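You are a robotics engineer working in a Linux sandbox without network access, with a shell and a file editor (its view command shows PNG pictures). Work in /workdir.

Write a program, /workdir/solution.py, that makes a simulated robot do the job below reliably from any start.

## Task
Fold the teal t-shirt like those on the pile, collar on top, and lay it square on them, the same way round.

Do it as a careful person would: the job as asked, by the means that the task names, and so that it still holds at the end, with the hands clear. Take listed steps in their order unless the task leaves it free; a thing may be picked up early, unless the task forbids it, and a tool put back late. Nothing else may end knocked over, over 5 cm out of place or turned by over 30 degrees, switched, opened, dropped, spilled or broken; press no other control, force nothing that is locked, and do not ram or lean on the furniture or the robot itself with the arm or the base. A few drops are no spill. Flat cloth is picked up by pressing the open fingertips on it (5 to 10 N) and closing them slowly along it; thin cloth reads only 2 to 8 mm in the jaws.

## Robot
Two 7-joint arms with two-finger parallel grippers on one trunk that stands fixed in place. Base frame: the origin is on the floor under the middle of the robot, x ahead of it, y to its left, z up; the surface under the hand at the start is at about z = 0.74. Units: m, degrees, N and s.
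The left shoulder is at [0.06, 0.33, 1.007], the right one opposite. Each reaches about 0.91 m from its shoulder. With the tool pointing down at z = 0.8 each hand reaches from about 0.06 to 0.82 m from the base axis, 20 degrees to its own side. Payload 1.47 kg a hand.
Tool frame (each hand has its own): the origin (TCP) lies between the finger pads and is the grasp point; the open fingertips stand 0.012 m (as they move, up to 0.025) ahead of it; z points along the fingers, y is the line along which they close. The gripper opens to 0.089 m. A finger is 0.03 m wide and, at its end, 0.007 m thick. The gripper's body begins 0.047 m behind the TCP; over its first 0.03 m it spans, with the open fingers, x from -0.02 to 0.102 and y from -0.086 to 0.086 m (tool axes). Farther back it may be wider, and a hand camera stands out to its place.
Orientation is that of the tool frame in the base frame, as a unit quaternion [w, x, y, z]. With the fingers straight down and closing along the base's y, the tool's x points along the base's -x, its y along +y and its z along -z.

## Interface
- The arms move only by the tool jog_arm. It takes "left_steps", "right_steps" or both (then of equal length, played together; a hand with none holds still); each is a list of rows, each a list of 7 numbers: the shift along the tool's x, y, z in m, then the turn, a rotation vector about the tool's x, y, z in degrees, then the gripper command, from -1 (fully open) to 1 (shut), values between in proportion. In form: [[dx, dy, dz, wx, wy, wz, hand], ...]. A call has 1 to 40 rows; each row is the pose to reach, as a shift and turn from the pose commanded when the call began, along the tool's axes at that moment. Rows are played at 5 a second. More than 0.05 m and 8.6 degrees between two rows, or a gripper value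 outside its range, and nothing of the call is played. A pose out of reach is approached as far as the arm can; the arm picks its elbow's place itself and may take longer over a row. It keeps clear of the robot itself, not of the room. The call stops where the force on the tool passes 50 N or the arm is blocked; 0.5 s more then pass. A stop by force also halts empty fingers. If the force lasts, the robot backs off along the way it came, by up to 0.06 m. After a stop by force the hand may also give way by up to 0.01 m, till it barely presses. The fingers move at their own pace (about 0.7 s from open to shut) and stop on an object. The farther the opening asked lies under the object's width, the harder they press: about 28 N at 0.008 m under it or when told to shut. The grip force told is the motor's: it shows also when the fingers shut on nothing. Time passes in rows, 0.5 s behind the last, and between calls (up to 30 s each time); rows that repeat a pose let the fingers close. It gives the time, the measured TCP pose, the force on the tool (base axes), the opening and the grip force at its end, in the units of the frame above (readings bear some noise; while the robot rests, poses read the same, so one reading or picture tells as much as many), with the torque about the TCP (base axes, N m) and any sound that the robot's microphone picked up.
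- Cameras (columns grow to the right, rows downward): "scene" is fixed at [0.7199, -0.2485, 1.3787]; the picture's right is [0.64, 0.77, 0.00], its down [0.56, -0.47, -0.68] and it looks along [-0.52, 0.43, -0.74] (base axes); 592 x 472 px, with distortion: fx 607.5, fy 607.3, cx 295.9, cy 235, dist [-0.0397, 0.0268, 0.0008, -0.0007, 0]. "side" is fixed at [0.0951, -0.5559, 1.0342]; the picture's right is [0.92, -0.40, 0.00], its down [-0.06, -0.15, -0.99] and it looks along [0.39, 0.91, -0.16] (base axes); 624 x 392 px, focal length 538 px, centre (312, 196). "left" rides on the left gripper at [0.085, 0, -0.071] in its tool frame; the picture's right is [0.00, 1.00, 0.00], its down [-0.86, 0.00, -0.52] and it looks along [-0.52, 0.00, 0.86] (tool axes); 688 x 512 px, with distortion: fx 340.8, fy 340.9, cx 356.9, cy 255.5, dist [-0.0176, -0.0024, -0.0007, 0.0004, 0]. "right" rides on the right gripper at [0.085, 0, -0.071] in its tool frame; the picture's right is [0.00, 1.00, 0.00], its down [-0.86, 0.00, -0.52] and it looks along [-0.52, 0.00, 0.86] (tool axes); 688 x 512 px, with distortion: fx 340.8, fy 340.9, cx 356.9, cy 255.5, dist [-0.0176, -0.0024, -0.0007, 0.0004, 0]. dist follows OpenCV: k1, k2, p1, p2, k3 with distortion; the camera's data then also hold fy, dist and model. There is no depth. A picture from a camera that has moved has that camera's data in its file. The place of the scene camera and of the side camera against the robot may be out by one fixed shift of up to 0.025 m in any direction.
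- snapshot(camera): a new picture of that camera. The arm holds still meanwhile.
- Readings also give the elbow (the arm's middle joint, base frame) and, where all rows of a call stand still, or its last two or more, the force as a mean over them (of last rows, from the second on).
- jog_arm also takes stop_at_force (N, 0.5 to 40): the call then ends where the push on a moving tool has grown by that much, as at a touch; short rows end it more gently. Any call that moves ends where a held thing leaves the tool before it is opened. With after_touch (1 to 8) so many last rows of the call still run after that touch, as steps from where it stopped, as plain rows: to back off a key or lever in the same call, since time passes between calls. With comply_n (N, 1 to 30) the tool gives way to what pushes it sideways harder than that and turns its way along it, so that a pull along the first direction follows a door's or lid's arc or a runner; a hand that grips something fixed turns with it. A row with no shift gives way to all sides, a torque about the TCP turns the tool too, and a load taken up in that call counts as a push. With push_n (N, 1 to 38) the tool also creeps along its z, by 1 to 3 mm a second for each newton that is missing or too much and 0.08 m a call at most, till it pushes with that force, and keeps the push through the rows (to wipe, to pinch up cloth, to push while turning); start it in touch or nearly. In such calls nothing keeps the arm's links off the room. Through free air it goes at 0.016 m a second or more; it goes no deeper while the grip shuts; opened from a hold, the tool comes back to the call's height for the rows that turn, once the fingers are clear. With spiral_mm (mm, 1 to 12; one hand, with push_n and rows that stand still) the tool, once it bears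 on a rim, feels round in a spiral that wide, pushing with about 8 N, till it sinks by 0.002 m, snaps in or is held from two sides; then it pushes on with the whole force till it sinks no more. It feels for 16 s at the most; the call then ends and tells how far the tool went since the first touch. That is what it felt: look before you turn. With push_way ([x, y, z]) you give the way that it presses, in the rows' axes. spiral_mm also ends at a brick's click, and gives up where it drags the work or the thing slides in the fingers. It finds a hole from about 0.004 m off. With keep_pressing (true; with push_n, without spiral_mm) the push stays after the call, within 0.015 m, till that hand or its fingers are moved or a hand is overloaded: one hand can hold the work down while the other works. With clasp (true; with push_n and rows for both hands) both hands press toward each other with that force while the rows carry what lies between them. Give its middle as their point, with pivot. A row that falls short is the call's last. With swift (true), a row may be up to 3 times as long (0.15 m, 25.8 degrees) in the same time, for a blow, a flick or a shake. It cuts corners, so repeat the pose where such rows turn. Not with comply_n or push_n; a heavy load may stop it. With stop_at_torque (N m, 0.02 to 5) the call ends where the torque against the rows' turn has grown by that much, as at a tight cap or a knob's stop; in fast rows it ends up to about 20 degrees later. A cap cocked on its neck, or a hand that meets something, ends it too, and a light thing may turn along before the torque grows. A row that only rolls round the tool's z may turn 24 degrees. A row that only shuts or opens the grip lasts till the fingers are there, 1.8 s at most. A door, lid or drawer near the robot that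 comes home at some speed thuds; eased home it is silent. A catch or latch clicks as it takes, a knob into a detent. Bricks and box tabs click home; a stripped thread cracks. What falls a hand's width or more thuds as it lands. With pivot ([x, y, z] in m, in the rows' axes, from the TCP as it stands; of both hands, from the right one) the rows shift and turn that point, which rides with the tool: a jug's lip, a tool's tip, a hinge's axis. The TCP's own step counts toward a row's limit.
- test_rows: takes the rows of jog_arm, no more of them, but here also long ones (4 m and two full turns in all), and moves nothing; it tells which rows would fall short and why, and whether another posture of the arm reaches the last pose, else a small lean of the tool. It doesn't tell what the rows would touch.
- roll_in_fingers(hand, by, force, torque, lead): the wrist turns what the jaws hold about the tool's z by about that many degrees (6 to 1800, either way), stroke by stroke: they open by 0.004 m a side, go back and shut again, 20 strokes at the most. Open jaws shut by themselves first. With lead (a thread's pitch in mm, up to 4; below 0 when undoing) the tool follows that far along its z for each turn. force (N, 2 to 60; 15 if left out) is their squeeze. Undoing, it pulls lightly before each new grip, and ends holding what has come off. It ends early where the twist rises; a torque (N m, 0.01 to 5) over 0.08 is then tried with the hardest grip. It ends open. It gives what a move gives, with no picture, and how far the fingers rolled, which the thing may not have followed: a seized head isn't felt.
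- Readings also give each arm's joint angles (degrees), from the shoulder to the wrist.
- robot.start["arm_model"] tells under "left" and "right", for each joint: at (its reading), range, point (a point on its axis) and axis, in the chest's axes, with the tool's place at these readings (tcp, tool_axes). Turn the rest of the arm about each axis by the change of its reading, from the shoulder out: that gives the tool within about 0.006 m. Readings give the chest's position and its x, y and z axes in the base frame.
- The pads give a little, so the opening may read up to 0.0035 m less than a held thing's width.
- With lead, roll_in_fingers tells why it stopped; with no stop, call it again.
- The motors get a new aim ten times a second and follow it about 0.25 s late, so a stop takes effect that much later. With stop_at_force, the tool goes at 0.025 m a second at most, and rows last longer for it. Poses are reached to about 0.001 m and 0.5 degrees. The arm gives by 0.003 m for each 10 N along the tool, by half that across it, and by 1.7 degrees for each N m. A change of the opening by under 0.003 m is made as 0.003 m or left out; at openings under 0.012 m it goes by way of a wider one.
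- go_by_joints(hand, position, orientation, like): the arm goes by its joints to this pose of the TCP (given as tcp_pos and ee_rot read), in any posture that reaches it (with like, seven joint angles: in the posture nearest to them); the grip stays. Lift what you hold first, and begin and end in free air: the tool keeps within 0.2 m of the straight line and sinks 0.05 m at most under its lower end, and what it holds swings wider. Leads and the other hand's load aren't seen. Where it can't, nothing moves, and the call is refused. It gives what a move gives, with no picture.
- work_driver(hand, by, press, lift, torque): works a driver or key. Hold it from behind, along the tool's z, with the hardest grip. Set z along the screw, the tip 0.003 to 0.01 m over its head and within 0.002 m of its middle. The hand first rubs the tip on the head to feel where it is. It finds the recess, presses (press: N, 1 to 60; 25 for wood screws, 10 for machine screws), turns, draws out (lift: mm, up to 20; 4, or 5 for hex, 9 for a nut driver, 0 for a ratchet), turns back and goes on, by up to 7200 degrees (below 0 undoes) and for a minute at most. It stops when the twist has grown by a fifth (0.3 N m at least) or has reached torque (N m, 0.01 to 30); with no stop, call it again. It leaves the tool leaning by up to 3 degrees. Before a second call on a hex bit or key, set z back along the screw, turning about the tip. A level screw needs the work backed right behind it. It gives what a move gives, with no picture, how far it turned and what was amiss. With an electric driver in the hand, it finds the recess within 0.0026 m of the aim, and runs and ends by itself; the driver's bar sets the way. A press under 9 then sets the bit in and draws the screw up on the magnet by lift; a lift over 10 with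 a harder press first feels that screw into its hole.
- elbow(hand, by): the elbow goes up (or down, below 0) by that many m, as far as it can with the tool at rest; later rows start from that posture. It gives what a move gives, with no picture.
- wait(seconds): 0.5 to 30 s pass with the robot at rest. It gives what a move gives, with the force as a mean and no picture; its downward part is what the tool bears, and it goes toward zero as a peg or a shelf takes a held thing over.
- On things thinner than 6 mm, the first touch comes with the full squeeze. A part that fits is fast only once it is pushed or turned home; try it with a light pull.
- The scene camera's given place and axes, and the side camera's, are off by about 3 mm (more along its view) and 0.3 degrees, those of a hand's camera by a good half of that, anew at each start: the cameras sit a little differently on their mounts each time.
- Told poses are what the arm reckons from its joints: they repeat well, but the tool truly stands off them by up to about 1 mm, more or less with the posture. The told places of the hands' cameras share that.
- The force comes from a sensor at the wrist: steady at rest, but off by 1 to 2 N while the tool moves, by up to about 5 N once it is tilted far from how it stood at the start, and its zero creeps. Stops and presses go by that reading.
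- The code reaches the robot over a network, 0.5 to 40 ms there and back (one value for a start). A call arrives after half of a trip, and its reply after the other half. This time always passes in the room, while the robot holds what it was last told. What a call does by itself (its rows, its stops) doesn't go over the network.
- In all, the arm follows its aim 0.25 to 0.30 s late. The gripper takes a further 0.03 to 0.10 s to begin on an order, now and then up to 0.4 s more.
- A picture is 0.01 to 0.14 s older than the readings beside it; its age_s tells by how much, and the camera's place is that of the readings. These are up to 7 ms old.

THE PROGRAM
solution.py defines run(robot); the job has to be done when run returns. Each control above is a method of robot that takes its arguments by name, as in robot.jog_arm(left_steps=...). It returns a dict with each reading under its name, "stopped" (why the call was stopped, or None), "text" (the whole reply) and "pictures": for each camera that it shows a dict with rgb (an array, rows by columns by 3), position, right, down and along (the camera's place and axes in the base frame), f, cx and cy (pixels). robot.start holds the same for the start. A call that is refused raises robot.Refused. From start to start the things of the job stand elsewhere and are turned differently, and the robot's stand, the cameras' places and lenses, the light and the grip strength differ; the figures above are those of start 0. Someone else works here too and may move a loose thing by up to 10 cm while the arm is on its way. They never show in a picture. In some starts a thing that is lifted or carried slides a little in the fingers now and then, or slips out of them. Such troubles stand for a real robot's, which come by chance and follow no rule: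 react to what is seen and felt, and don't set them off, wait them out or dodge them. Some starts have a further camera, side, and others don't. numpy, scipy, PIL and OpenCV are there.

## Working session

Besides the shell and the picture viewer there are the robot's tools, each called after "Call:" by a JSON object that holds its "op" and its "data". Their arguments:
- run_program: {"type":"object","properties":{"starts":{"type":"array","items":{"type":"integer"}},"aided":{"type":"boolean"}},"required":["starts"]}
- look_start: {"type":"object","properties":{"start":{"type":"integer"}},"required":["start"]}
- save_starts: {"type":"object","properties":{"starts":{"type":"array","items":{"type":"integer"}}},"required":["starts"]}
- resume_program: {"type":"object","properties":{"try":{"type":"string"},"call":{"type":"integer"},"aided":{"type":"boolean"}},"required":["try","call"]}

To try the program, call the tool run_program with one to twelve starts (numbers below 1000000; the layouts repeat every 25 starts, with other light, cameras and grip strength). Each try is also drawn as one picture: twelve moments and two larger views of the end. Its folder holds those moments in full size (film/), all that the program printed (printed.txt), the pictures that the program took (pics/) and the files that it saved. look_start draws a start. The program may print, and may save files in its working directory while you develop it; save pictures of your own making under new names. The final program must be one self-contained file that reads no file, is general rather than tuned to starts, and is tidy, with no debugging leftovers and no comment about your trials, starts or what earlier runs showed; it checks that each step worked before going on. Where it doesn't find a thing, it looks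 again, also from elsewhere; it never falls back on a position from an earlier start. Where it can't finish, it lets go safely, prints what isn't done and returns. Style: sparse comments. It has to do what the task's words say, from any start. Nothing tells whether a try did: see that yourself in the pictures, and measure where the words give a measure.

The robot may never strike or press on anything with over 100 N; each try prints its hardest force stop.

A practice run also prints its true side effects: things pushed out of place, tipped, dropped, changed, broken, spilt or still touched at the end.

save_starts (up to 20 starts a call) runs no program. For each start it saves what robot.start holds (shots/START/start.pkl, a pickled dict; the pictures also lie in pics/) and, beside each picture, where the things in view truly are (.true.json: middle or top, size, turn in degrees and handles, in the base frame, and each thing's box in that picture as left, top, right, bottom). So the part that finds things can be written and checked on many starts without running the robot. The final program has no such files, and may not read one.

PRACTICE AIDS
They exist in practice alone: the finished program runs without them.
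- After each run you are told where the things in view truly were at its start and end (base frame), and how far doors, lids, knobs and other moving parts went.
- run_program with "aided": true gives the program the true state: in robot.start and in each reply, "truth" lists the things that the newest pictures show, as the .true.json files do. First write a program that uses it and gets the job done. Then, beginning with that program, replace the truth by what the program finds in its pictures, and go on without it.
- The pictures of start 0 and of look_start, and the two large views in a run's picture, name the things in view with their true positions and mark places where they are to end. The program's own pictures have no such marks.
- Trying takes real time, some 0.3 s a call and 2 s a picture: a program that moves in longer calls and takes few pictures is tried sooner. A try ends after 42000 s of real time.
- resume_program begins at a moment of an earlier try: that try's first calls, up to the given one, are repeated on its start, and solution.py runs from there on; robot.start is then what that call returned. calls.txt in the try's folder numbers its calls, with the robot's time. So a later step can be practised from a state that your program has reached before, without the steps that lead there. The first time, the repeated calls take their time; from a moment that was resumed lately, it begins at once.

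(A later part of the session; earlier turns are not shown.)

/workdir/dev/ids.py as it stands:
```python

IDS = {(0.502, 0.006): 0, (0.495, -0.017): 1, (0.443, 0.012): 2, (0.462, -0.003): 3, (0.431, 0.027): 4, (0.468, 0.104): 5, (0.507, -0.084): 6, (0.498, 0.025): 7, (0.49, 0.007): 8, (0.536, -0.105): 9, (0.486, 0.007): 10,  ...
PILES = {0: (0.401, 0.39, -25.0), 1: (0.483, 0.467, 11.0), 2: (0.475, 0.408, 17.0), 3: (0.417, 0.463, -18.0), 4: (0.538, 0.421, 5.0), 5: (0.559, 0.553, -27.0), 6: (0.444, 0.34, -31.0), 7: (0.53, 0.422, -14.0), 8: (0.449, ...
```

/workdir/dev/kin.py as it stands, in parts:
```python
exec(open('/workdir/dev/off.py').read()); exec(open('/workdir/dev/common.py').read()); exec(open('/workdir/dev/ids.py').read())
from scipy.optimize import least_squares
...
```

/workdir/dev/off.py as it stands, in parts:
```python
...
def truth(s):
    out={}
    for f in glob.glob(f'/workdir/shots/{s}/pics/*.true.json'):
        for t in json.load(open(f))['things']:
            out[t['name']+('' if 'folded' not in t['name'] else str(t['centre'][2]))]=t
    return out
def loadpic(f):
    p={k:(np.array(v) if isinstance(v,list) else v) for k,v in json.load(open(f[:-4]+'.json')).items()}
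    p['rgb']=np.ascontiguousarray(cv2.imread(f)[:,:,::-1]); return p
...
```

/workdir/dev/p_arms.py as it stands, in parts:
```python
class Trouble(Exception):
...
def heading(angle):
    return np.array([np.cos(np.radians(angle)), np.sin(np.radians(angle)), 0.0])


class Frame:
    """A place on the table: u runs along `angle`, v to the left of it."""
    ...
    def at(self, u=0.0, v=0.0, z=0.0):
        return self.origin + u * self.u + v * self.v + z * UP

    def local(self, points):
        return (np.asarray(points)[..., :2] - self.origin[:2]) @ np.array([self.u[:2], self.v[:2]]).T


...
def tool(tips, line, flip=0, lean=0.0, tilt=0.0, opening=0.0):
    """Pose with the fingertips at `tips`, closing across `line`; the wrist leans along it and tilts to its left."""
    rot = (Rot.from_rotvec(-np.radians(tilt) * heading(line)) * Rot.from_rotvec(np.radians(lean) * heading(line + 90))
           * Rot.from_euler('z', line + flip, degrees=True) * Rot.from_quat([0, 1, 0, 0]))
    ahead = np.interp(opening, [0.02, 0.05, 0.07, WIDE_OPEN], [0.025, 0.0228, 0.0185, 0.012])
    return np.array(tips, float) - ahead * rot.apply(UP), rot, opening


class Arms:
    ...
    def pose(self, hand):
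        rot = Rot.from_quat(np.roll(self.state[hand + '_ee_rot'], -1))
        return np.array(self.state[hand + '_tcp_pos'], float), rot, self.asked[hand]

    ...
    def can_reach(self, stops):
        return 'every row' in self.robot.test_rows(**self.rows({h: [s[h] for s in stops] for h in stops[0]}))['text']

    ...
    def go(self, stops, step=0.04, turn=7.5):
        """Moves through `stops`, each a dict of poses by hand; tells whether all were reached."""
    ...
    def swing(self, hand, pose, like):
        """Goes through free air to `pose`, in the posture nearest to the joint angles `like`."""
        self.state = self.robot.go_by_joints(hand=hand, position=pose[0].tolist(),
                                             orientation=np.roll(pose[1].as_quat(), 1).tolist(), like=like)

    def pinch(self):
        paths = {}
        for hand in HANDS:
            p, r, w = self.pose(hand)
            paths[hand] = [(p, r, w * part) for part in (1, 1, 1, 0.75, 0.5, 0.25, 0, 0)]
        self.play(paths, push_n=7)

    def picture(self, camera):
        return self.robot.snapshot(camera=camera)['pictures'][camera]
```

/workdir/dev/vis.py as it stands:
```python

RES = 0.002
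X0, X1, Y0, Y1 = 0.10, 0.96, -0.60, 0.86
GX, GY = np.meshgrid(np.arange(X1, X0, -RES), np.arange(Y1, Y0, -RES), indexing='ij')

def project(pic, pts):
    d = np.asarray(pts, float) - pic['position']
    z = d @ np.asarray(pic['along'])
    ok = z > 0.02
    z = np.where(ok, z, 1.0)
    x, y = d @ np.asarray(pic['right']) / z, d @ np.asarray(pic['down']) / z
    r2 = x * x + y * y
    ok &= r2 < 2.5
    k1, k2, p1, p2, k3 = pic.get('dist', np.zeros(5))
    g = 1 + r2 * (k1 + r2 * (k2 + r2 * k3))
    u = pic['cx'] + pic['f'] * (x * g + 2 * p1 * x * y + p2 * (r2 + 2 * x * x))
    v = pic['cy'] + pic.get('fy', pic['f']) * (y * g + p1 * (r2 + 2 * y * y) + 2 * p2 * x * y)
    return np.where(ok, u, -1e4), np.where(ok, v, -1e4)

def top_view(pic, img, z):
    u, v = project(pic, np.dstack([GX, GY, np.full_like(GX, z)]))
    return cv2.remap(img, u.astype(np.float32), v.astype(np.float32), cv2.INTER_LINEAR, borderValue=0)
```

View /workdir/my/a1.png

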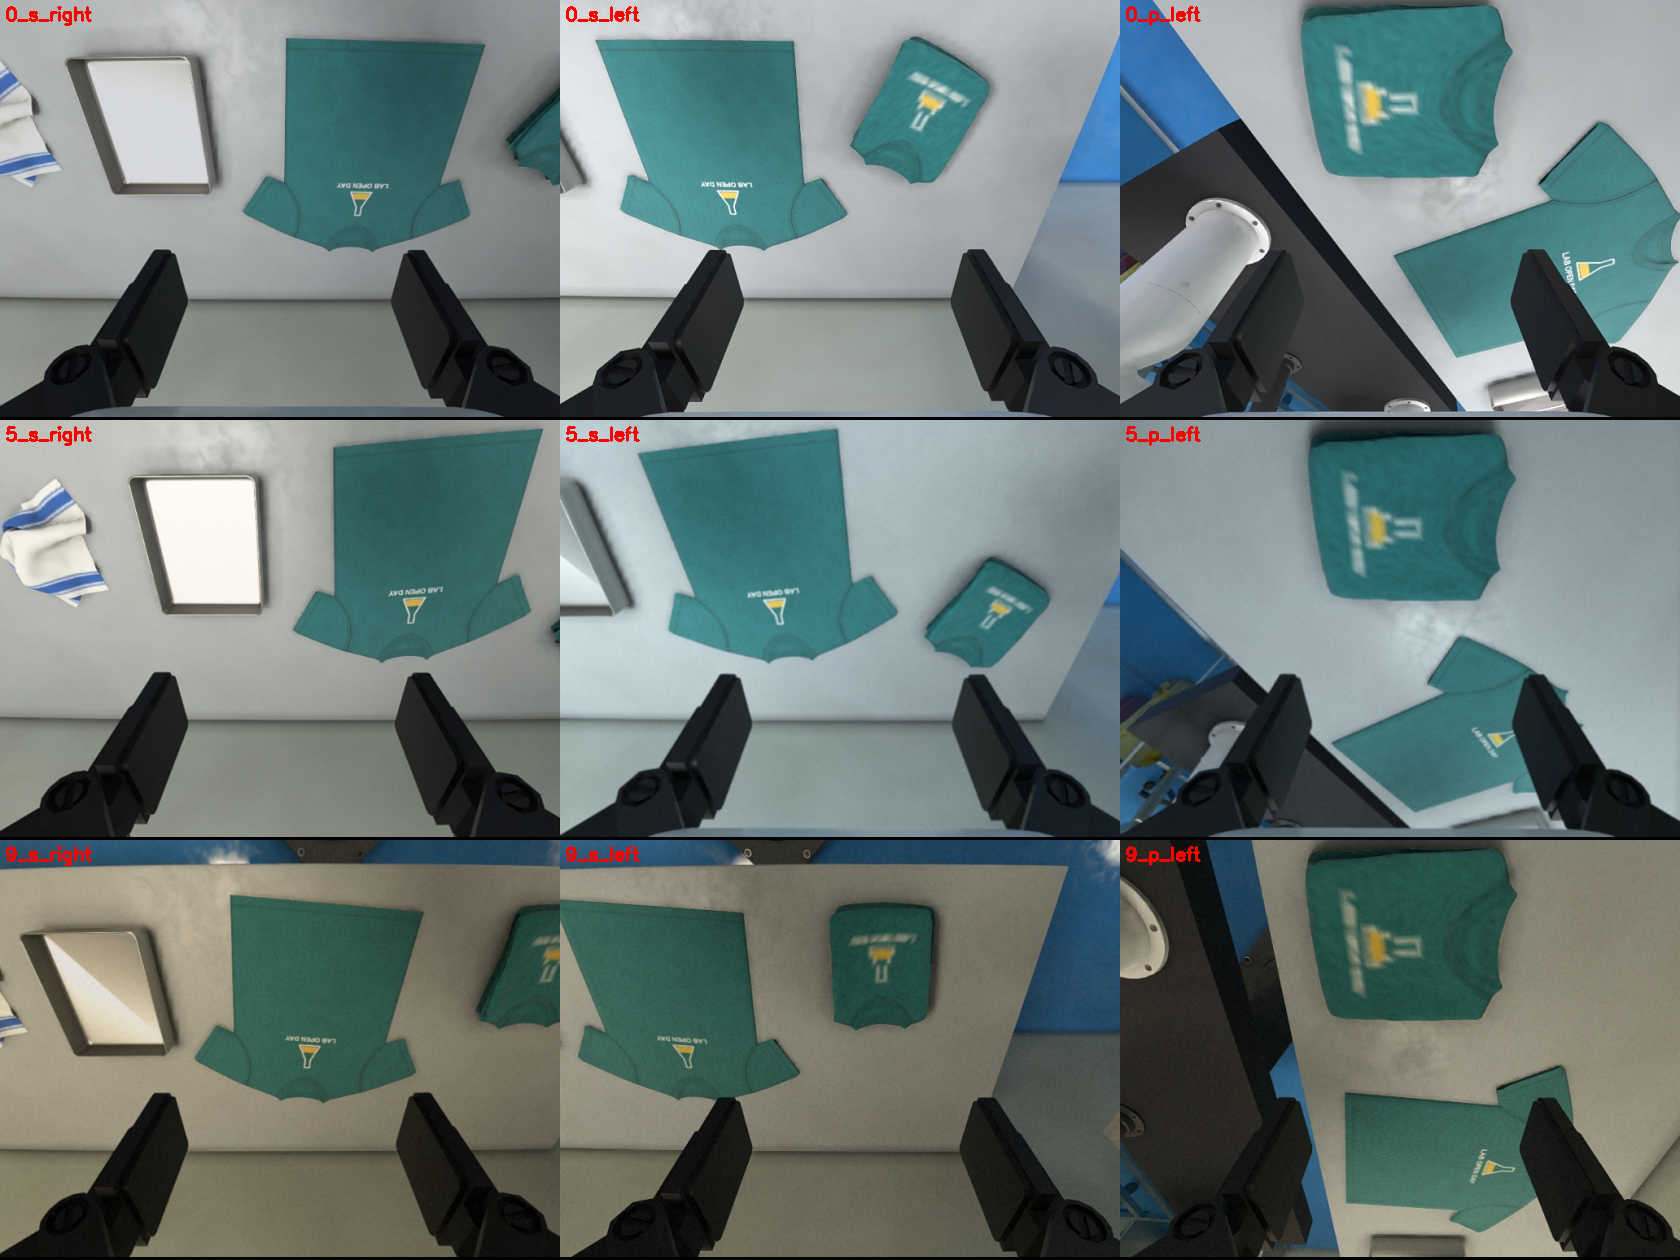

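```bash
cd /workdir; cat >> dev/off.py <<'E'
def rectf(p,c,ang,z,box=(-0.17,0.17,-0.17,0.17),scale=1400):
    a_=np.radians(ang); u=np.array([np.cos(a_),np.sin(a_),0]); v=np.array([-u[1],u[0],0])
    a,b=np.meshgrid(box[1]-np.arange(int((box[1]-box[0])*scale))/scale,box[3]-np.arange(int((box[3]-box[2])*scale))/scale,indexing='ij')
    U,V=project(p,np.array([c[0],c[1],z])+a[...,None]*u+b[...,None]*v)
    im=cv2.remap(p['rgb'],U.astype(np.float32),V.astype(np.float32),cv2.INTER_CUBIC)[:,:,::-1].copy()
    return im,(lambda uu,vv:(int(round((box[3]-vv)*scale)),int(round((box[1]-uu)*scale))))
def shirt_truth(s):
    sh=truth(s)['teal t-shirt']; c=np.array(sh['own_corners']); hem=(c[0]+c[1])/2; u=np.array(sh['neck'])-hem
    return hem,np.degrees(np.arctan2(u[1],u[0]))
E
cat > /tmp/m.py <<'E'
exec(open('/workdir/dev/off.py').read()); exec(open('/workdir/dev/ids.py').read())
acc=0
for s in range(12):
    hem,a=shirt_truth(s)
    im,px=rectf(loadpic(f'/workdir/runs/011_start{s}/s_right.png'),hem,a,0.744,(-0.03,0.48,-0.29,0.29),1800); acc=acc+im/12
im=np.clip(acc*1.3,0,255).astype(np.uint8)
for u in np.arange(0,0.48,0.02):
    cv2.putText(im,'%.2f'%u,(0,px(u,0)[1]+4),0,0.4,(0,0,255))
    for v in np.arange(-0.28,0.281,0.02): cv2.circle(im,px(u,v),1,(0,0,255),-1)
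for v in np.arange(-0.28,0.281,0.04): cv2.putText(im,'%.2f'%v,(px(0,v)[0]-15,12),0,0.4,(0,0,255))
ims=[]
for n in ('p_left','s_left'):
    acc=0
    for s in range(12):
        i2,q=rectf(loadpic(f'/workdir/runs/011_start{s}/{n}.png'),PILES[s][:2],PILES[s][2],0.780,(-0.1275,0.1276,-0.125,0.125),1800); acc=acc+i2/12
    i2=np.clip(acc*1.3,0,255).astype(np.uint8)
    for u in np.arange(-0.12,0.121,0.02):
        for v in np.arange(-0.12,0.121,0.02): cv2.circle(i2,q(u,v),1,(0,0,255),-1)
    cv2.rectangle(i2,q(0.1145,0.0945),q(-0.1145,-0.0945),(0,0,255),1); cv2.circle(i2,q(0,0),3,(0,0,255),-1); ims.append(i2)
b=np.vstack(ims); h=min(len(b),len(im))
cv2.imwrite('/workdir/my/a2.png',np.hstack([im[:h],b[:h]]))
E
python3 /tmp/m.py
```

```text
(no output)
```

View /workdir/my/a2.png

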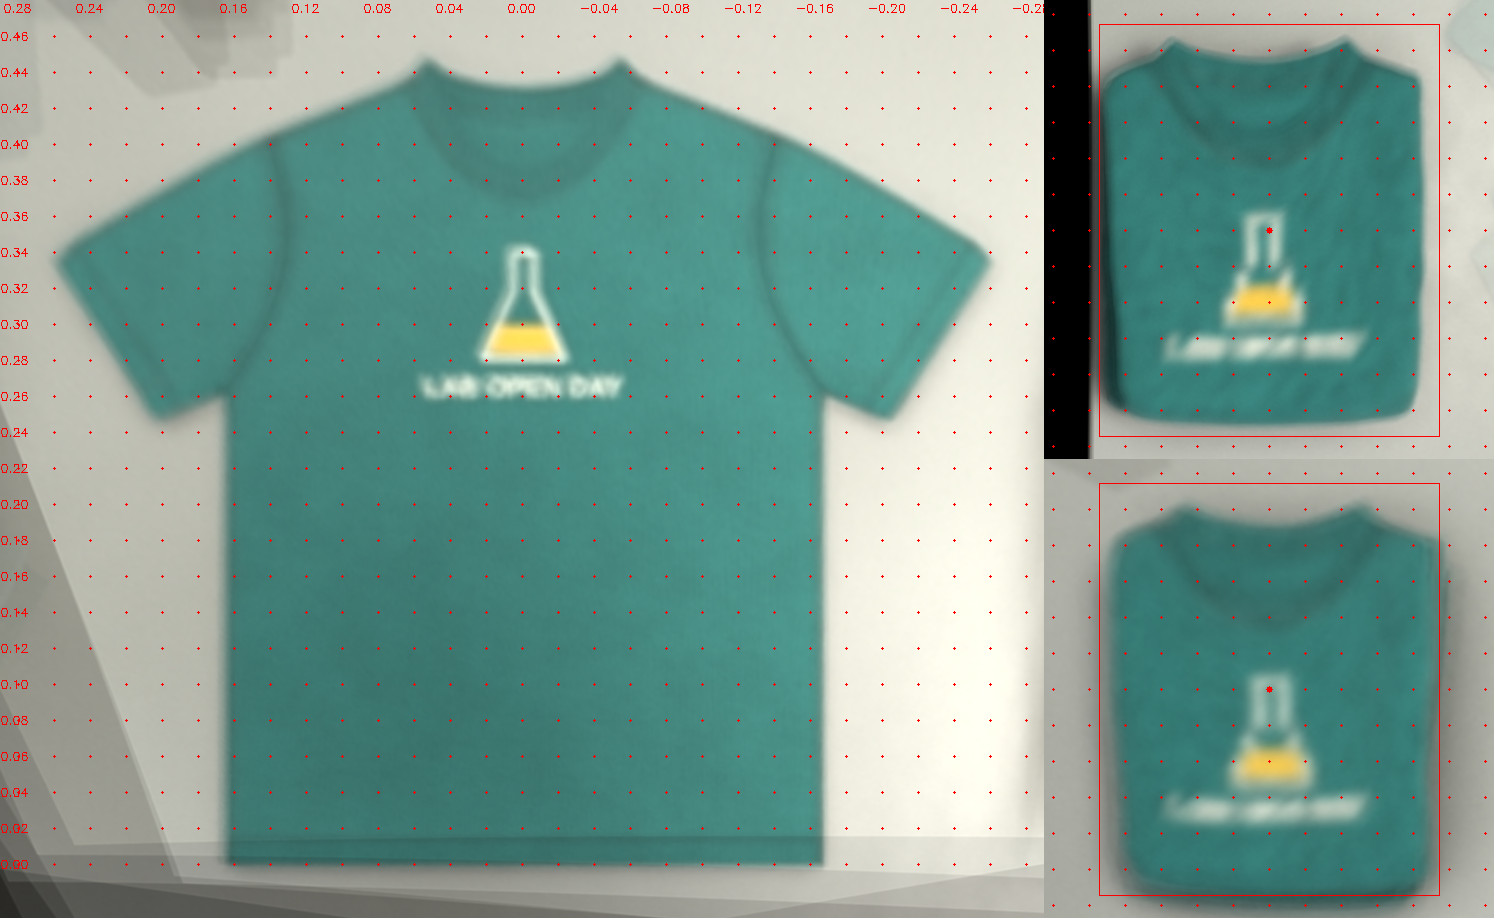

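```bash
cd /workdir; cat > dev/p_head.py <<'E'
"""Folds the t-shirt with two hands and lays it square on the pile.

Both sides are folded under by lifting the shirt along a crease and laying it down again. The strip
is then lifted by its middle, which halves it, and laid on the pile with the collar half on top.
"""
import cv2
import numpy as np
from scipy import ndimage
from scipy.optimize import least_squares
from scipy.spatial.transform import Rotation as Rot

HANDS = ('left', 'right')
UP = np.array([0.0, 0.0, 1.0])
TABLE = 0.74
WIDE_OPEN = 0.089

# The shirt, as (u, v): u from the hem toward the collar, v from the middle line.
HALF_OUTLINE = np.array([(0, 0.167), (0.261, 0.167), (0.247, 0.202), (0.336, 0.259), (0.40, 0.148), (0.435, 0.066),
                         (0.446, 0.054), (0.435, 0.032), (0.431, 0)])
PRINT_U = 0.291
GRIP_U = (0.02, 0.40)
CREASE_V = (0.09, 0.076)
FOLD_U = 0.21
FOLDED_SIZE = np.array([0.229, 0.189])
FOLDED_PRINT_U = -0.0405

E
cat > dev/p_vis.py <<'E'

# ---------------------------------------------------------------- vision

CELL = 0.002
GRID = np.dstack(np.meshgrid(np.arange(0.14, 0.88, CELL), np.arange(-0.60, 0.80, CELL), indexing='ij'))


class View:
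    """A picture, redrawn as seen from above on the level z."""

    def __init__(self, picture, z):
        self.eye, self.z = np.array(picture['position'], float), z
        rays = np.dstack([GRID, np.full(GRID.shape[:2], z)]) - self.eye
        depth = np.maximum(rays @ picture['along'], 1e-3)
        x, y = rays @ picture['right'] / depth, rays @ picture['down'] / depth
        r2 = x * x + y * y
        k1, k2, p1, p2, k3 = picture.get('dist', np.zeros(5))
        radial = 1 + r2 * (k1 + r2 * (k2 + r2 * k3))
        col = picture['cx'] + picture['f'] * (x * radial + 2 * p1 * x * y + p2 * (r2 + 2 * x * x))
        row = picture['cy'] + picture.get('fy', picture['f']) * (y * radial + p1 * (r2 + 2 * y * y) + 2 * p2 * x * y)
        height, width = picture['rgb'].shape[:2]
        self.seen = (r2 < 2.5) & (col > 1) & (col < width - 2) & (row > 1) & (row < height - 2)
        image = cv2.GaussianBlur(picture['rgb'].astype(np.float32), (0, 0), 0.8)
        maps = [np.where(self.seen, m, -9).astype(np.float32) for m in (col, row)]
        red, green, blue = np.moveaxis(cv2.remap(image, *maps, cv2.INTER_LINEAR), 2, 0)

        teal = self.seen & (green > 1.35 * red + 4) & (blue < 1.3 * green) & (blue > 0.6 * green)
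        teal = ndimage.binary_opening(teal, iterations=1)
        self.cloth = ndimage.binary_fill_holes(teal)
        dye = np.median(red[teal]) if teal.any() else 0.0
        self.bare = self.seen & ~self.cloth & (red > 1.5 * dye + 10)
        inner = ndimage.binary_erosion(self.cloth, iterations=3)
        self.ink = np.where(inner, np.maximum(red - 1.5 * dye - 10, 0), 0)
        self.yellow = np.where(self.ink > 0, np.maximum((red - blue) / (red + blue + 1) - 0.25, 0), 0)
        self.rim = self.cloth & ~ndimage.binary_erosion(self.cloth) & ndimage.binary_dilation(self.bare, iterations=3)

    def prints(self):
        """Frames of the chest prints in view: at the yellow spot, pointing to the collar."""
        found = []
        labels, count = ndimage.label(ndimage.binary_dilation(self.yellow > 0, iterations=2))
        for spot in (labels == k for k in range(1, count + 1)):
            if not 1.5e-4 < np.count_nonzero(self.yellow[spot]) * CELL ** 2 < 1.5e-3:
                continue
            origin = [*np.average(GRID[spot], axis=0, weights=self.yellow[spot]), self.z]
            near = (self.ink > 0) & (np.linalg.norm(GRID - origin[:2], axis=2) < 0.075)
            points, ink = GRID[near], self.ink[near]

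            def lettering(angle):
                u, v = Frame(origin, angle).local(points).T
                return ink * np.exp(-((u + 0.027) / 0.008) ** 2) * (np.abs(v) > 0.02)

            angle = max(np.arange(-180, 180, 3), key=lambda a: lettering(a).sum())
            for _ in range(3):
                u, v = Frame(origin, angle).local(points).T
                line = np.abs(u + 0.027) < 0.012
                if line.sum() < 40 or np.ptp(v[line]) < 0.08:
                    break
                angle -= np.degrees(np.arctan(np.polyfit(v[line], u[line], 1, w=np.sqrt(ink[line]))[0]))
            else:
                found.append(Frame(origin, angle))
        return found


def crease(u):
    return CREASE_V[0] + (CREASE_V[1] - CREASE_V[0]) * (u - GRIP_U[0]) / (GRIP_U[1] - GRIP_U[0])


class Outline:
    """The shirt's outline with none, one or both of its sides folded under."""

    def __init__(self, folds):
        u, v = np.meshgrid(np.arange(-200, 650) / 1000, np.arange(-450, 451) / 1000, indexing='ij')
        corners = np.vstack([HALF_OUTLINE, HALF_OUTLINE[::-1] * [1, -1]])
        inside = np.zeros(u.shape, np.uint8)
        cv2.fillPoly(inside, [np.round(corners[:, ::-1] * 1000 + [450, 200]).astype(np.int32)], 1)
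        inside = inside.astype(bool) & ((folds < 1) | (v > -crease(u))) & ((folds < 2) | (v < crease(u)))
        self.field = (ndimage.distance_transform_edt(~inside) - ndimage.distance_transform_edt(inside)) / 1000

    def beyond(self, frame, points):
        """How far the points lie outside the outline (inside: below zero)."""
        cells = np.moveaxis(frame.local(points) * 1000 + [200, 450], -1, 0)
        return ndimage.map_coordinates(self.field, cells, order=1, mode='nearest')

    def fit(self, views, guess):
        rim = np.vstack([GRID[view.rim] for view in views])
        rim = rim[self.beyond(guess, rim) < 0.04]
        if len(rim) < 100:
            return guess
        middle = guess.at(FOLD_U)

        def frame(x):
            return Frame(Frame(middle + [x[0], x[1], 0], guess.angle + 300 * x[2]).at(-FOLD_U), guess.angle + 300 * x[2])

        x = np.zeros(3)
        for scale in (0.015, 0.004):
            x = least_squares(lambda x: self.beyond(frame(x - 1), rim), x + 1, loss='cauchy', f_scale=scale,
                              diff_step=5e-4).x - 1
        return frame(x)

    def misfit(self, views, frame, margin):
        """Share of what is seen on and round the outline that contradicts it by more than `margin`."""
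        beyond = self.beyond(frame, GRID)
        wrong = known = 0
        for view in views:
            labels, _ = ndimage.label(view.cloth)
            shirt = np.isin(labels, labels[view.cloth & (beyond < 0)])
            wrong += np.sum(shirt & (beyond > margin) & (beyond < 0.06)) + np.sum(view.bare & (beyond < -margin))
            known += np.sum((view.cloth | view.bare) & (beyond < margin))
        return wrong / known if known > 1000 else 1.0

E
cat > /tmp/v.py <<'E'
import time
exec(open('/workdir/dev/off.py').read()); exec(open('/workdir/dev/ids.py').read())
for f in ('p_head','p_arms','p_vis'): exec(open(f'/workdir/dev/{f}.py').read())
np.set_printoptions(suppress=True,precision=1,linewidth=200)
O=Outline(0)
def meet(a,pa,b,pb):
    da,db=pa-a,pb-b
    t=np.linalg.lstsq(np.array([da,-db]).T,b-a,rcond=None)[0]
    return (a+t[0]*da+b+t[1]*db)/2
for s in range(12):
    hem,a=shirt_truth(s); T=Frame(hem,a); P=Frame([*PILES[s][:2],0.78],PILES[s][2])
    pics={n:loadpic(f'/workdir/runs/011_start{s}/{n}.png') for n in ('s_right','s_left','p_left')}
    t=time.time(); V=[View(pics[n],0.744) for n in ('s_right','s_left')]
    out=[]
    for p in V[0].prints():
        g=Frame(p.at(-PRINT_U),p.angle); f=O.fit(V,g); m=O.misfit(V,f,0.008)
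        if m<0.1: out.append('print %s %.1f fit %s %s %.2f m%.3f'%(1000*T.local(p.origin),p.angle-a,1000*T.local(f.at(0,-0.08))+[0,80],1000*T.local(f.at(0.4,-0.08))-[400,-80],f.angle-a,m))
        else: out.append('other %.2f'%m)
    pp=[]
    for n in ('s_left','p_left'):
        v=View(pics[n],0.78); p=min(v.prints(),key=lambda p:np.linalg.norm(p.origin-P.origin)); pp+=[v.eye,p.origin]
        out.append('%s %.1f'%(1000*P.local(p.origin),p.angle-P.angle))
    m=meet(*pp); out.append('tri %s z%.4f'%(1000*P.local(m),m[2]))
    print(s,'|'.join(out),'%.1fs'%(time.time()-t))
E
python3 /tmp/v.py
```

```text
0 print [289.7  -4.2] 0.4 fit [-3.1 -3.3] [-3.1 -2.4] 0.13 m0.000|[-43.7  -5.8] 1.6|[-41.7   4.2] 1.5|tri [-43.4   0.5] z0.7613 0.2s
1 print [292.9  -2. ] 0.3 fit [ 2.6 -0.1] [ 2.6 -0.2] -0.02 m0.001|[-40.7  -0.6] 1.3|[-38.6   1.7] 1.5|tri [-39.    0.8] z0.7758 0.2s
2 print [290.   -0.3] 0.2 fit [-2.   0.2] [-2.  -0.1] -0.04 m0.000|[-43.1  -0. ] 1.2|[-37.8   4.4] 1.4|tri [-39.    1.9] z0.7689 0.2s
3 print [293.6   2. ] 0.5 fit [1.2 1.1] [1.2 1.4] 0.04 m0.000|[-41.2  -2.2] 1.2|[-39.8   1.8] 1.2|tri [-40.6   0.6] z0.7739 0.2s
4 print [291.4   3.3] 0.5 fit [-1.1  2.1] [-1.1  3. ] 0.12 m0.000|[-43.5   2.3] 1.0|[-39.1   5.6] 1.4|tri [-40.    4.2] z0.7727 0.2s
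5 print [291.6  -1.2] 0.1 fit [1.1 0.4] [ 1.1 -0.6] -0.13 m0.000|[-38.3  -2.2] 0.9|[-36.8   1. ] 1.0|tri [-37.4   0.4] z0.7765 0.2s
6 print [292.3   0.2] 0.2 fit [-1.5 -1.3] [-1.5  0.9] 0.30 m0.003|[-41.9  -3.8] 1.1|[-40.4   2.9] 1.2|tri [-41.1   0.2] z0.7682 0.2s
7 print [291.   -3.5] 0.7 fit [-0.3 -3.5] [-0.3 -1.7] 0.27 m0.000|[-46.8  -4. ] 1.4|[-41.5   3.7] 1.7|tri [-42.8   1.2] z0.7678 0.2s
8 print [289.4  -0.4] 0.7 fit [ 1.1 -0.6] [1.1 0.3] 0.12 m0.000|[-40.3   0.6] 1.5|[-37.3   2.6] 1.6|tri [-38.3   2. ] z0.7751 0.2s
9 print [288.6   0. ] 0.7 fit [-1.6  2.1] [-1.6  3.1] 0.13 m0.000|[-43.2   5.2] 1.3|[-37.6   3.6] 1.7|tri [-40.    4.1] z0.7730 0.2s
10 print [292.3  -2.2] 0.5 fit [ 0.7 -0.8] [0.7 0. ] 0.12 m0.000|[-42.6  -0. ] 1.0|[-38.1   6.1] 1.1|tri [-40.    4.5] z0.7699 0.2s
11 print [294.4   2.8] 0.4 fit [1.9 3. ] [1.9 1.9] -0.16 m0.000|[-38.5  -0.8] 1.1|[-40.2   4. ] 1.1|tri [-39.5   2.6] z0.7746 0.2s
```

```bash
cd /workdir; cat > dev/p_job.py <<'E'

# ---------------------------------------------------------------- the job

def by_ends(centre, line, tilt=0.0, opening=0.0):
    """Both hands on a crease: the left at the hem, the right at the shoulder."""
    half = heading(line) * (GRIP_U[1] - GRIP_U[0]) / 2
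    return {'left': tool(centre - half, line, 180, 0, tilt, opening), 'right': tool(centre + half, line, 0, 0, tilt, opening)}


def crease_frame(shirt, side):
    hem, shoulder = (shirt.at(u, side * crease(u)) for u in GRIP_U)
    return Frame([*(hem + shoulder)[:2] / 2, TABLE], np.degrees(np.arctan2(*(shoulder - hem)[1::-1])))


class Job:
    def __init__(self, robot):
        self.arms = Arms(robot)
        self.outlines = [Outline(folds) for folds in range(3)]
        self.pile = None

    def views(self, z=TABLE + 0.005):
        return [View(self.arms.picture(hand), z) for hand in HANDS]

    def survey(self, x=0.355, y=0.06):
        return {'left': tool((x, y + 0.21, 1.17), 0, opening=WIDE_OPEN), 'right': tool((x, y - 0.21, 1.17), 0, opening=WIDE_OPEN)}

    def recognise(self, guesses):
        views = self.views()
        guesses = guesses + [Frame(p.at(-PRINT_U), p.angle) for view in views for p in view.prints()]
        best = (0.04, None, None)
        for guess in guesses:
            for folds, outline in enumerate(self.outlines):
                frame = outline.fit(views, guess)
                misfit = outline.misfit(views, frame, 0.015)
                if misfit < best[0]:
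                    best = (misfit, folds, frame)
        note(self, 'recognise', best)
        return best[1:]

    def find_shirt(self, expected):
        """Returns the number of sides that are folded under, and the shirt's frame."""
        if expected:
            over = expected.at(FOLD_U, z=0.30)
            self.arms.go([{'left': tool(over - 0.155 * expected.u, expected.angle, 180, -15, opening=WIDE_OPEN),
                           'right': tool(over + 0.155 * expected.u, expected.angle, 0, 15, opening=WIDE_OPEN)}], 0.045)
            folds, shirt = self.recognise([expected])
            if shirt:
                return folds, shirt
        for place in ((0.355, 0.06), (0.42, -0.05), (0.32, 0.15)):
            self.arms.go([self.survey(*place)], 0.045)
            folds, shirt = self.recognise([])
            if shirt:
                return folds, shirt
        raise Trouble('the shirt is not to be seen lying flat')

    def take(self, stop, folds, shirt):
        """Pinches the shirt at `stop` if it still lies where it was seen; otherwise leaves it."""
        arms = self.arms
        there = arms.go([stop], 0.025)
        misfit = self.outlines[folds].misfit(self.views(), shirt, 0.015)
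        note(self, 'low', misfit)
        if there and misfit < 0.05:
            arms.pinch()
            note(self, 'pinched')
            if arms.holding():
                return True
        arms.let_go()
        return False

    def carry(self, stops, step, turn=7.5):
        done = self.arms.go(stops, step, turn)
        note(self, 'carry', done)
        if not (done and self.arms.holding()):
            raise Trouble('the shirt could not be carried')

    def fold_first_side(self, shirt):
        line = crease_frame(shirt, -1)
        above = by_ends(line.at(z=0.12), line.angle, opening=WIDE_OPEN)
        self.arms.swing('right', above['right'], [-16, 51, 40, 79, -34, 63, -150])
        self.arms.swing('left', above['left'], [28, 23, 31, 129, -22, 33, 75])
        self.arms.go([by_ends(line.at(z=0.05), line.angle, opening=0.05)])
        if not self.take(by_ends(line.at(z=0.008), line.angle, opening=0.05), 0, shirt):
            return None

        middle = shirt.at(FOLD_U)[1]
        y, turn_y = middle - np.clip(middle, -0.03, 0.03), min(middle, 0.01)
        start, end = line.angle, -90 + line.angle - shirt.angle
        x, y0 = line.origin[:2]
        path = [(x - 0.005, y0 + 0.02, 0.09, 0, 0), ((x + 0.44) / 2 - 0.01, (y0 + 0.07 + turn_y) / 2, 0.2, 0.08, 0),
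                (0.45, turn_y, 0.29, 0.25, 0), (0.45, turn_y, 0.35, 0.4, 0), (0.465, turn_y, 0.36, 0.52, 0),
                (0.50, (y + turn_y) / 2, 0.36, 0.68, 0), (0.55, y, 0.36, 0.84, -10), (0.62, y, 0.36, 1, -20),
                (0.71, y, 0.35, 1, -30)]
        self.carry([by_ends(np.array([px, py, TABLE + z]), start + part * (end - start), tilt)
                    for px, py, z, part, tilt in path], 0.035)
        edge = Frame((0.37, y, TABLE), end)
        self.carry([by_ends(edge.at(0, v, z), end, tilt) for v, z, tilt in
                    ((0.34, 0.335, -30), (0.19, 0.16, -25), (0.04, 0.02, -15), (0.02, 0.008, -15))], 0.025)
        self.release(edge, -1)
        return Frame(Frame(edge.origin, -90).at(-sum(GRIP_U) / 2, sum(CREASE_V) / 2), -90)

    def fold_second_side(self, shirt):
        line = crease_frame(shirt, 1)
        self.arms.go([by_ends(line.at(z=0.06), line.angle, opening=0.05)], 0.045)
        if not self.take(by_ends(line.at(z=0.009), line.angle, opening=0.05), 1, shirt):
            return None
        path = [(-0.01, 0.035, 0), (-0.045, 0.09, 0), (-0.09, 0.138, 0), *[(-0.135, 0.15, 0)] * 3, (-0.12, 0.132, 0),
                (-0.04, 0.06, 10), (0, 0.018, 15), (0.015, 0.009, 15)]
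        self.carry([by_ends(line.at(0, v, z), line.angle, tilt) for v, z, tilt in path], 0.02)
        self.release(Frame(line.at(v=0.035), line.angle), 1)
        return Frame(shirt.at(v=0.035), shirt.angle)

    def release(self, edge, side):
        """Opens the hands and sweeps them outward, which lays the pinched ridge down as the edge."""
        self.arms.go([by_ends(edge.at(0, side * v, z), edge.angle, side * tilt, opening) for v, z, tilt, opening in
                      ((-0.02, 0.01, 15, 0.025), (0.015, 0.025, 10, 0.025), (0, 0.08, 0, 0.05))])
        note(self, 'released')

    def find_pile(self, shirt):
        """The pile's frame, at the middle of its top; its print is sighted from two places."""
        def sight(x, y, z):
            self.arms.go([{'left': tool((x, y, 1.06), 90, 0, 10, opening=WIDE_OPEN)}], 0.045)
            view = View(self.arms.picture('left'), z)
            return view.eye, [p for p in view.prints() if np.linalg.norm((p.origin - shirt.at(PRINT_U))[:2]) > 0.15]

        for place in ((0.47, 0.40), (0.50, 0.55), (0.62, 0.30), (0.38, 0.25)):
            eye, prints = sight(*place, TABLE + 0.03)
            if not prints:
                continue
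            first = prints[0].origin
            side = 0.07 if place[0] < first[0] + 0.04 else -0.05
            other, prints = sight(max(first[0], place[0]) + 0.12, first[1], TABLE + 0.03)
            if not prints:
                continue
            rays = np.array([first - eye, other - prints[0].origin]).T
            reach = np.linalg.lstsq(rays, other - eye, rcond=None)[0]
            spot = (eye + reach[0] * rays[:, 0] + other - reach[1] * rays[:, 1]) / 2
            count = max(round((spot[2] + 0.01 - TABLE) / 0.021), 1)
            level = TABLE + 0.021 * count - 0.01
            spots = [e + (p - e) * (level - e[2]) / (p[2] - e[2]) for e, p in ((eye, first), (other, prints[0].origin))]
            pile = Frame(Frame(np.mean(spots, axis=0), prints[0].angle - 1.3).at(-FOLDED_PRINT_U, -0.002, 0.01), prints[0].angle - 1.3)
            note(self, 'pile', spot, pile)
            return pile
        raise Trouble('the pile is not to be seen')

    def lay_on_pile(self, shirt):
        arms = self.arms
        pile = self.pile = self.find_pile(shirt)
        fold = Frame([*shirt.at(FOLD_U)[:2], TABLE], shirt.angle + 90)
        grips = {'left': [GRIP_V[0], 0.0], 'right': [-GRIP_V[1], 0.0]}

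        def hold(centre, line, tilts=(0, 0), opening=0.0):
            return {h: tool(Frame(centre, line).at(grips[h][0], 0, grips[h][1]), line, 180, lean, tilt, opening)
                    for h, lean, tilt in zip(HANDS, LEANS, tilts)}

        arms.swing('left', tool(fold.at(0.11, 0.15, 0.21), 0, 180, opening=WIDE_OPEN), [30, 35, 0, 90, 0, 60, 20])
        above = hold(fold.at(z=0.12), fold.angle, opening=WIDE_OPEN)
        arms.swing('right', above['right'], [11, 23, 40, 135, -99, 42, 133])
        arms.go([above, hold(fold.at(z=0.06), fold.angle, opening=W3)], 0.045)
        low = hold(fold.at(z=0.019), fold.angle, opening=W3)
        low['right'] = (low['right'][0] + 0.005 * UP - 0.008 * fold.u, *low['right'][1:])
        if not self.take(low, 2, shirt):
            return False
        tips = {h: arms.tips(h) for h in HANDS}
        grips = {h: [fold.local(tips[h])[0] - np.sign(grips[h][0]) * SLACK / 2, tips[h][2] - tips['left'][2]] for h in HANDS}
        note(self, 'grips', grips)
        self.carry([hold(fold.at(z=0.12), fold.angle, (5, 5)), hold(fold.at(0.01, 0.02, 0.24), fold.angle, (10, 10))], 0.025)
        note(self, 'pic hang')

        line = pile.angle + 90
        y0, y1 = fold.origin[1] + 0.02, pile.at(0.10)[1] - 0.1
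        self.carry([hold((x, y0 + part * (y1 - y0), 1.03), angle, tilts) for x, part, angle, tilts in
                    ((0.53, 0.3, 15, (10, 10)), (0.56, 0.55, 40, (12, 15)), (0.56, 0.7, min(line, 75), (15, 20)))], 0.03, 6)
        note(self, 'pic mid')

        def laying(tilt, short):
            return [hold(pile.at(u - part * short, V0 - part * short, z), line, (left, right + part * (tilt - right)))
                    for u, z, part, left, right in LAY]

        for tilt, short in ((25, 0), (40, 0), (55, 0), (65, 0), (65, 0.007), (70, 0.014), (70, 0.021)):
            if arms.can_reach(laying(tilt, short - 0.004)):
                break
        note(self, 'tilt', tilt, short)
        stops = laying(tilt, short)
        self.carry(stops[:1], 0.025, 6)
        note(self, 'pic over')
        self.carry(stops[1:], LAY_STEP, 6)
        note(self, 'pic laid')
        u, z = LAY[-1][:2]
        arms.go([hold(pile.at(u + du, V0, z + dz), line, tilts, opening) for du, dz, tilts, opening in
                 ((0, 0.002, LAY[-1][3:], 0.03), (-0.035, 0.012, (8, 12), 0.035), (-0.03, 0.08, (5, 12), 0.04))], 0.03)
        arms.go([{'right': tool((0.42, 0.1, 0.95), -90, 0, 10), 'left': tool(pile.at(-0.05, 0.08, 0.18), line, 180, opening=WIDE_OPEN)},
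                 {'right': tool((0.40, -0.2, 0.95), -90), 'left': tool(pile.at(0, 0.03, 0.22), line, 180, 20, opening=WIDE_OPEN)}], 0.045, 8.4)
        note(self, 'pic end')
        return True

    def run(self):
        expected = None
        for _ in range(8):
            folds, shirt = self.find_shirt(expected)
            if folds == 0:
                expected = self.fold_first_side(shirt)
            elif folds == 1:
                expected = self.fold_second_side(shirt) or shirt
            elif self.lay_on_pile(shirt):
                return
        raise Trouble('the shirt could not be folded')


def run(robot):
    job = Job(robot)
    setup(job)
    try:
        job.run()
    except Trouble as trouble:
        print('Not done:', trouble)
E
python3 - <<'E'
s=open('/workdir/dev/p_arms.py').read()
s=s.replace('''    def picture(self, camera):''','''    def tips(self, hand):
        here, rot, _ = self.pose(hand)
        return here + 0.025 * rot.apply(UP)

    def holding(self):
        return all(0.0015 < self.state[hand + '_opening'] < 0.025 for hand in HANDS)

    def let_go(self):
        poses = {hand: self.pose(hand) for hand in HANDS}
        self.go([{h: (p + lift * UP, r, 0.05) for h, (p, r, _) in poses.items()} for lift in (0.003, 0.01, 0.12)])

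    def picture(self, camera):''')
open('/workdir/dev/p_arms.py','w').write(s)
E
cat > dev/hook.py <<'E'

import json, time
GRIP_V, LEANS, W3, SLACK, V0, LAY_STEP = (0.055, 0.055), (12, -38), 0.06, 0.0, 0.004, 0.02
LAY1 = [(0.10, 0.25, 1, 20, 15), (0.10, 0.175, 1, 20, 15), (0, 0.10, 0.5, 20, 15), (-0.065, 0.04, 0.2, 15, 15), (-0.085, 0.02, 0, 12, 15)]
LAY = LAY1
F = open('log.txt', 'w'); T0 = time.time(); N = [0]
def fmt(x):
    if isinstance(x, Frame): return 'F(%.4f %.4f %.4f %.1f)' % (*x.origin, x.angle)
    if isinstance(x, (tuple, list)): return '(' + ' '.join(fmt(y) for y in x) + ')'
    if isinstance(x, dict): return fmt(list(x.values()))
    if isinstance(x, np.ndarray): return fmt(x.tolist())
    return '%.4f' % x if isinstance(x, float) else str(x)
def save(job, tag, c):
    try: r = job.arms.robot.snapshot(camera=c)
    except job.arms.robot.Refused: return None
    p = r['pictures'][c]
    cv2.imwrite(f'{tag}_{c}.png', p['rgb'][:, :, ::-1])
    json.dump({k: np.asarray(v).tolist() for k, v in p.items() if k != 'rgb'}, open(f'{tag}_{c}.json', 'w'))
    return r
_pic = Arms.picture
def picture(self, camera):
    r = self.robot.snapshot(camera=camera); self.truth = r.get('truth', [])
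    return r['pictures'][camera]
Arms.picture = picture
def note(job, tag, *more):
    a = job.arms; r = a.state
    print('%-9s' % tag, 't=%5.1f [%4.0f]' % (r['clock'], time.time() - T0), fmt(more), *['| %s o%.4f g%.0f F%.0f %s' % (fmt(a.pose(h)[0]), r[h + '_opening'], r[h + '_finger_force'], np.linalg.norm(r[h + '_force']), ','.join('%.0f' % j for j in r[h + '_joint angles'])) for h in HANDS], file=F, flush=True)
    extra = [l for l in r['text'].split('\n') if not l.startswith(('clock', 'left_', 'right_', 'chest', 'left joints', 'right joints'))]
    if extra and (r['stopped'] or 'out of reach' in r['text']):
        print('     ', extra, file=F, flush=True); print(tag, ' '.join(extra)[:200])
    truth = getattr(a, 'truth', []) if tag == 'recognise' else []
    if tag.startswith('pic '):
        for c in PICS.get(tag[4:], ()):
            q = save(job, tag[4:], c)
            if q: truth = q.get('truth', []) or truth
    for t in truth:
        if t['name'] == 'teal t-shirt': print('   truth', tag.split()[-1], json.dumps({k: t.get(k) for k in ('centre', 'top_z', 'corners', 'own_corners', 'neck')}), file=F, flush=True)
PICS = {'hang': ['side'], 'mid': ['left', 'right'], 'over': ['side', 'right', 'left'], 'laid': ['side'], 'end': ['side', 'left']}
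def setup(job):
    T = [t for t in job.arms.robot.start.get('truth', []) if t['name'] == 'teal t-shirt']
    if T:
        v = VAR.get(IDS[tuple(T[0]['centre'][:2])], {})
        globals().update(v); print('variant', v, file=F)
        job.outlines = [Outline(folds) for folds in range(3)]
E
cat > dev/var.py <<'E'

LAY2 = [(0.10, 0.25, 1, 20, 15), (0.10, 0.195, 1, 20, 15), (0.035, 0.165, 0.7, 20, 15), (-0.025, 0.115, 0.4, 20, 15), (-0.07, 0.05, 0.2, 15, 15), (-0.085, 0.02, 0, 12, 15)]
VAR = {0: dict(), 2: dict(W3=0.078), 3: dict(W3=0.078, LAY=LAY2), 4: dict(W3=0.078, SLACK=0.003), 6: dict(W3=0.07, GRIP_V=(0.045, 0.045)), 7: dict(W3=0.07, CREASE_V=(0.087, 0.087)),
       9: dict(W3=0.07, LAY_STEP=0.045), 11: dict(W3=0.078), 12: dict(W3=0.07, CREASE_V=(0.095, 0.072)), 18: dict(W3=0.078, GRIP_V=(0.048, 0.048)), 20: dict(W3=0.07, LAY=LAY2), 21: dict(W3=0.07)}
E
cat > dev/b.sh <<'E'
#!/bin/bash
cd /workdir; cat dev/p_head.py dev/p_arms.py dev/p_vis.py dev/p_job.py dev/ids.py dev/hook.py dev/var.py > solution.py; python3 -m py_compile solution.py && echo built
E
chmod +x dev/b.sh; dev/b.sh; grep -h 'folded' runs/011_start0/printed.txt | head -2
```

```text
built
```

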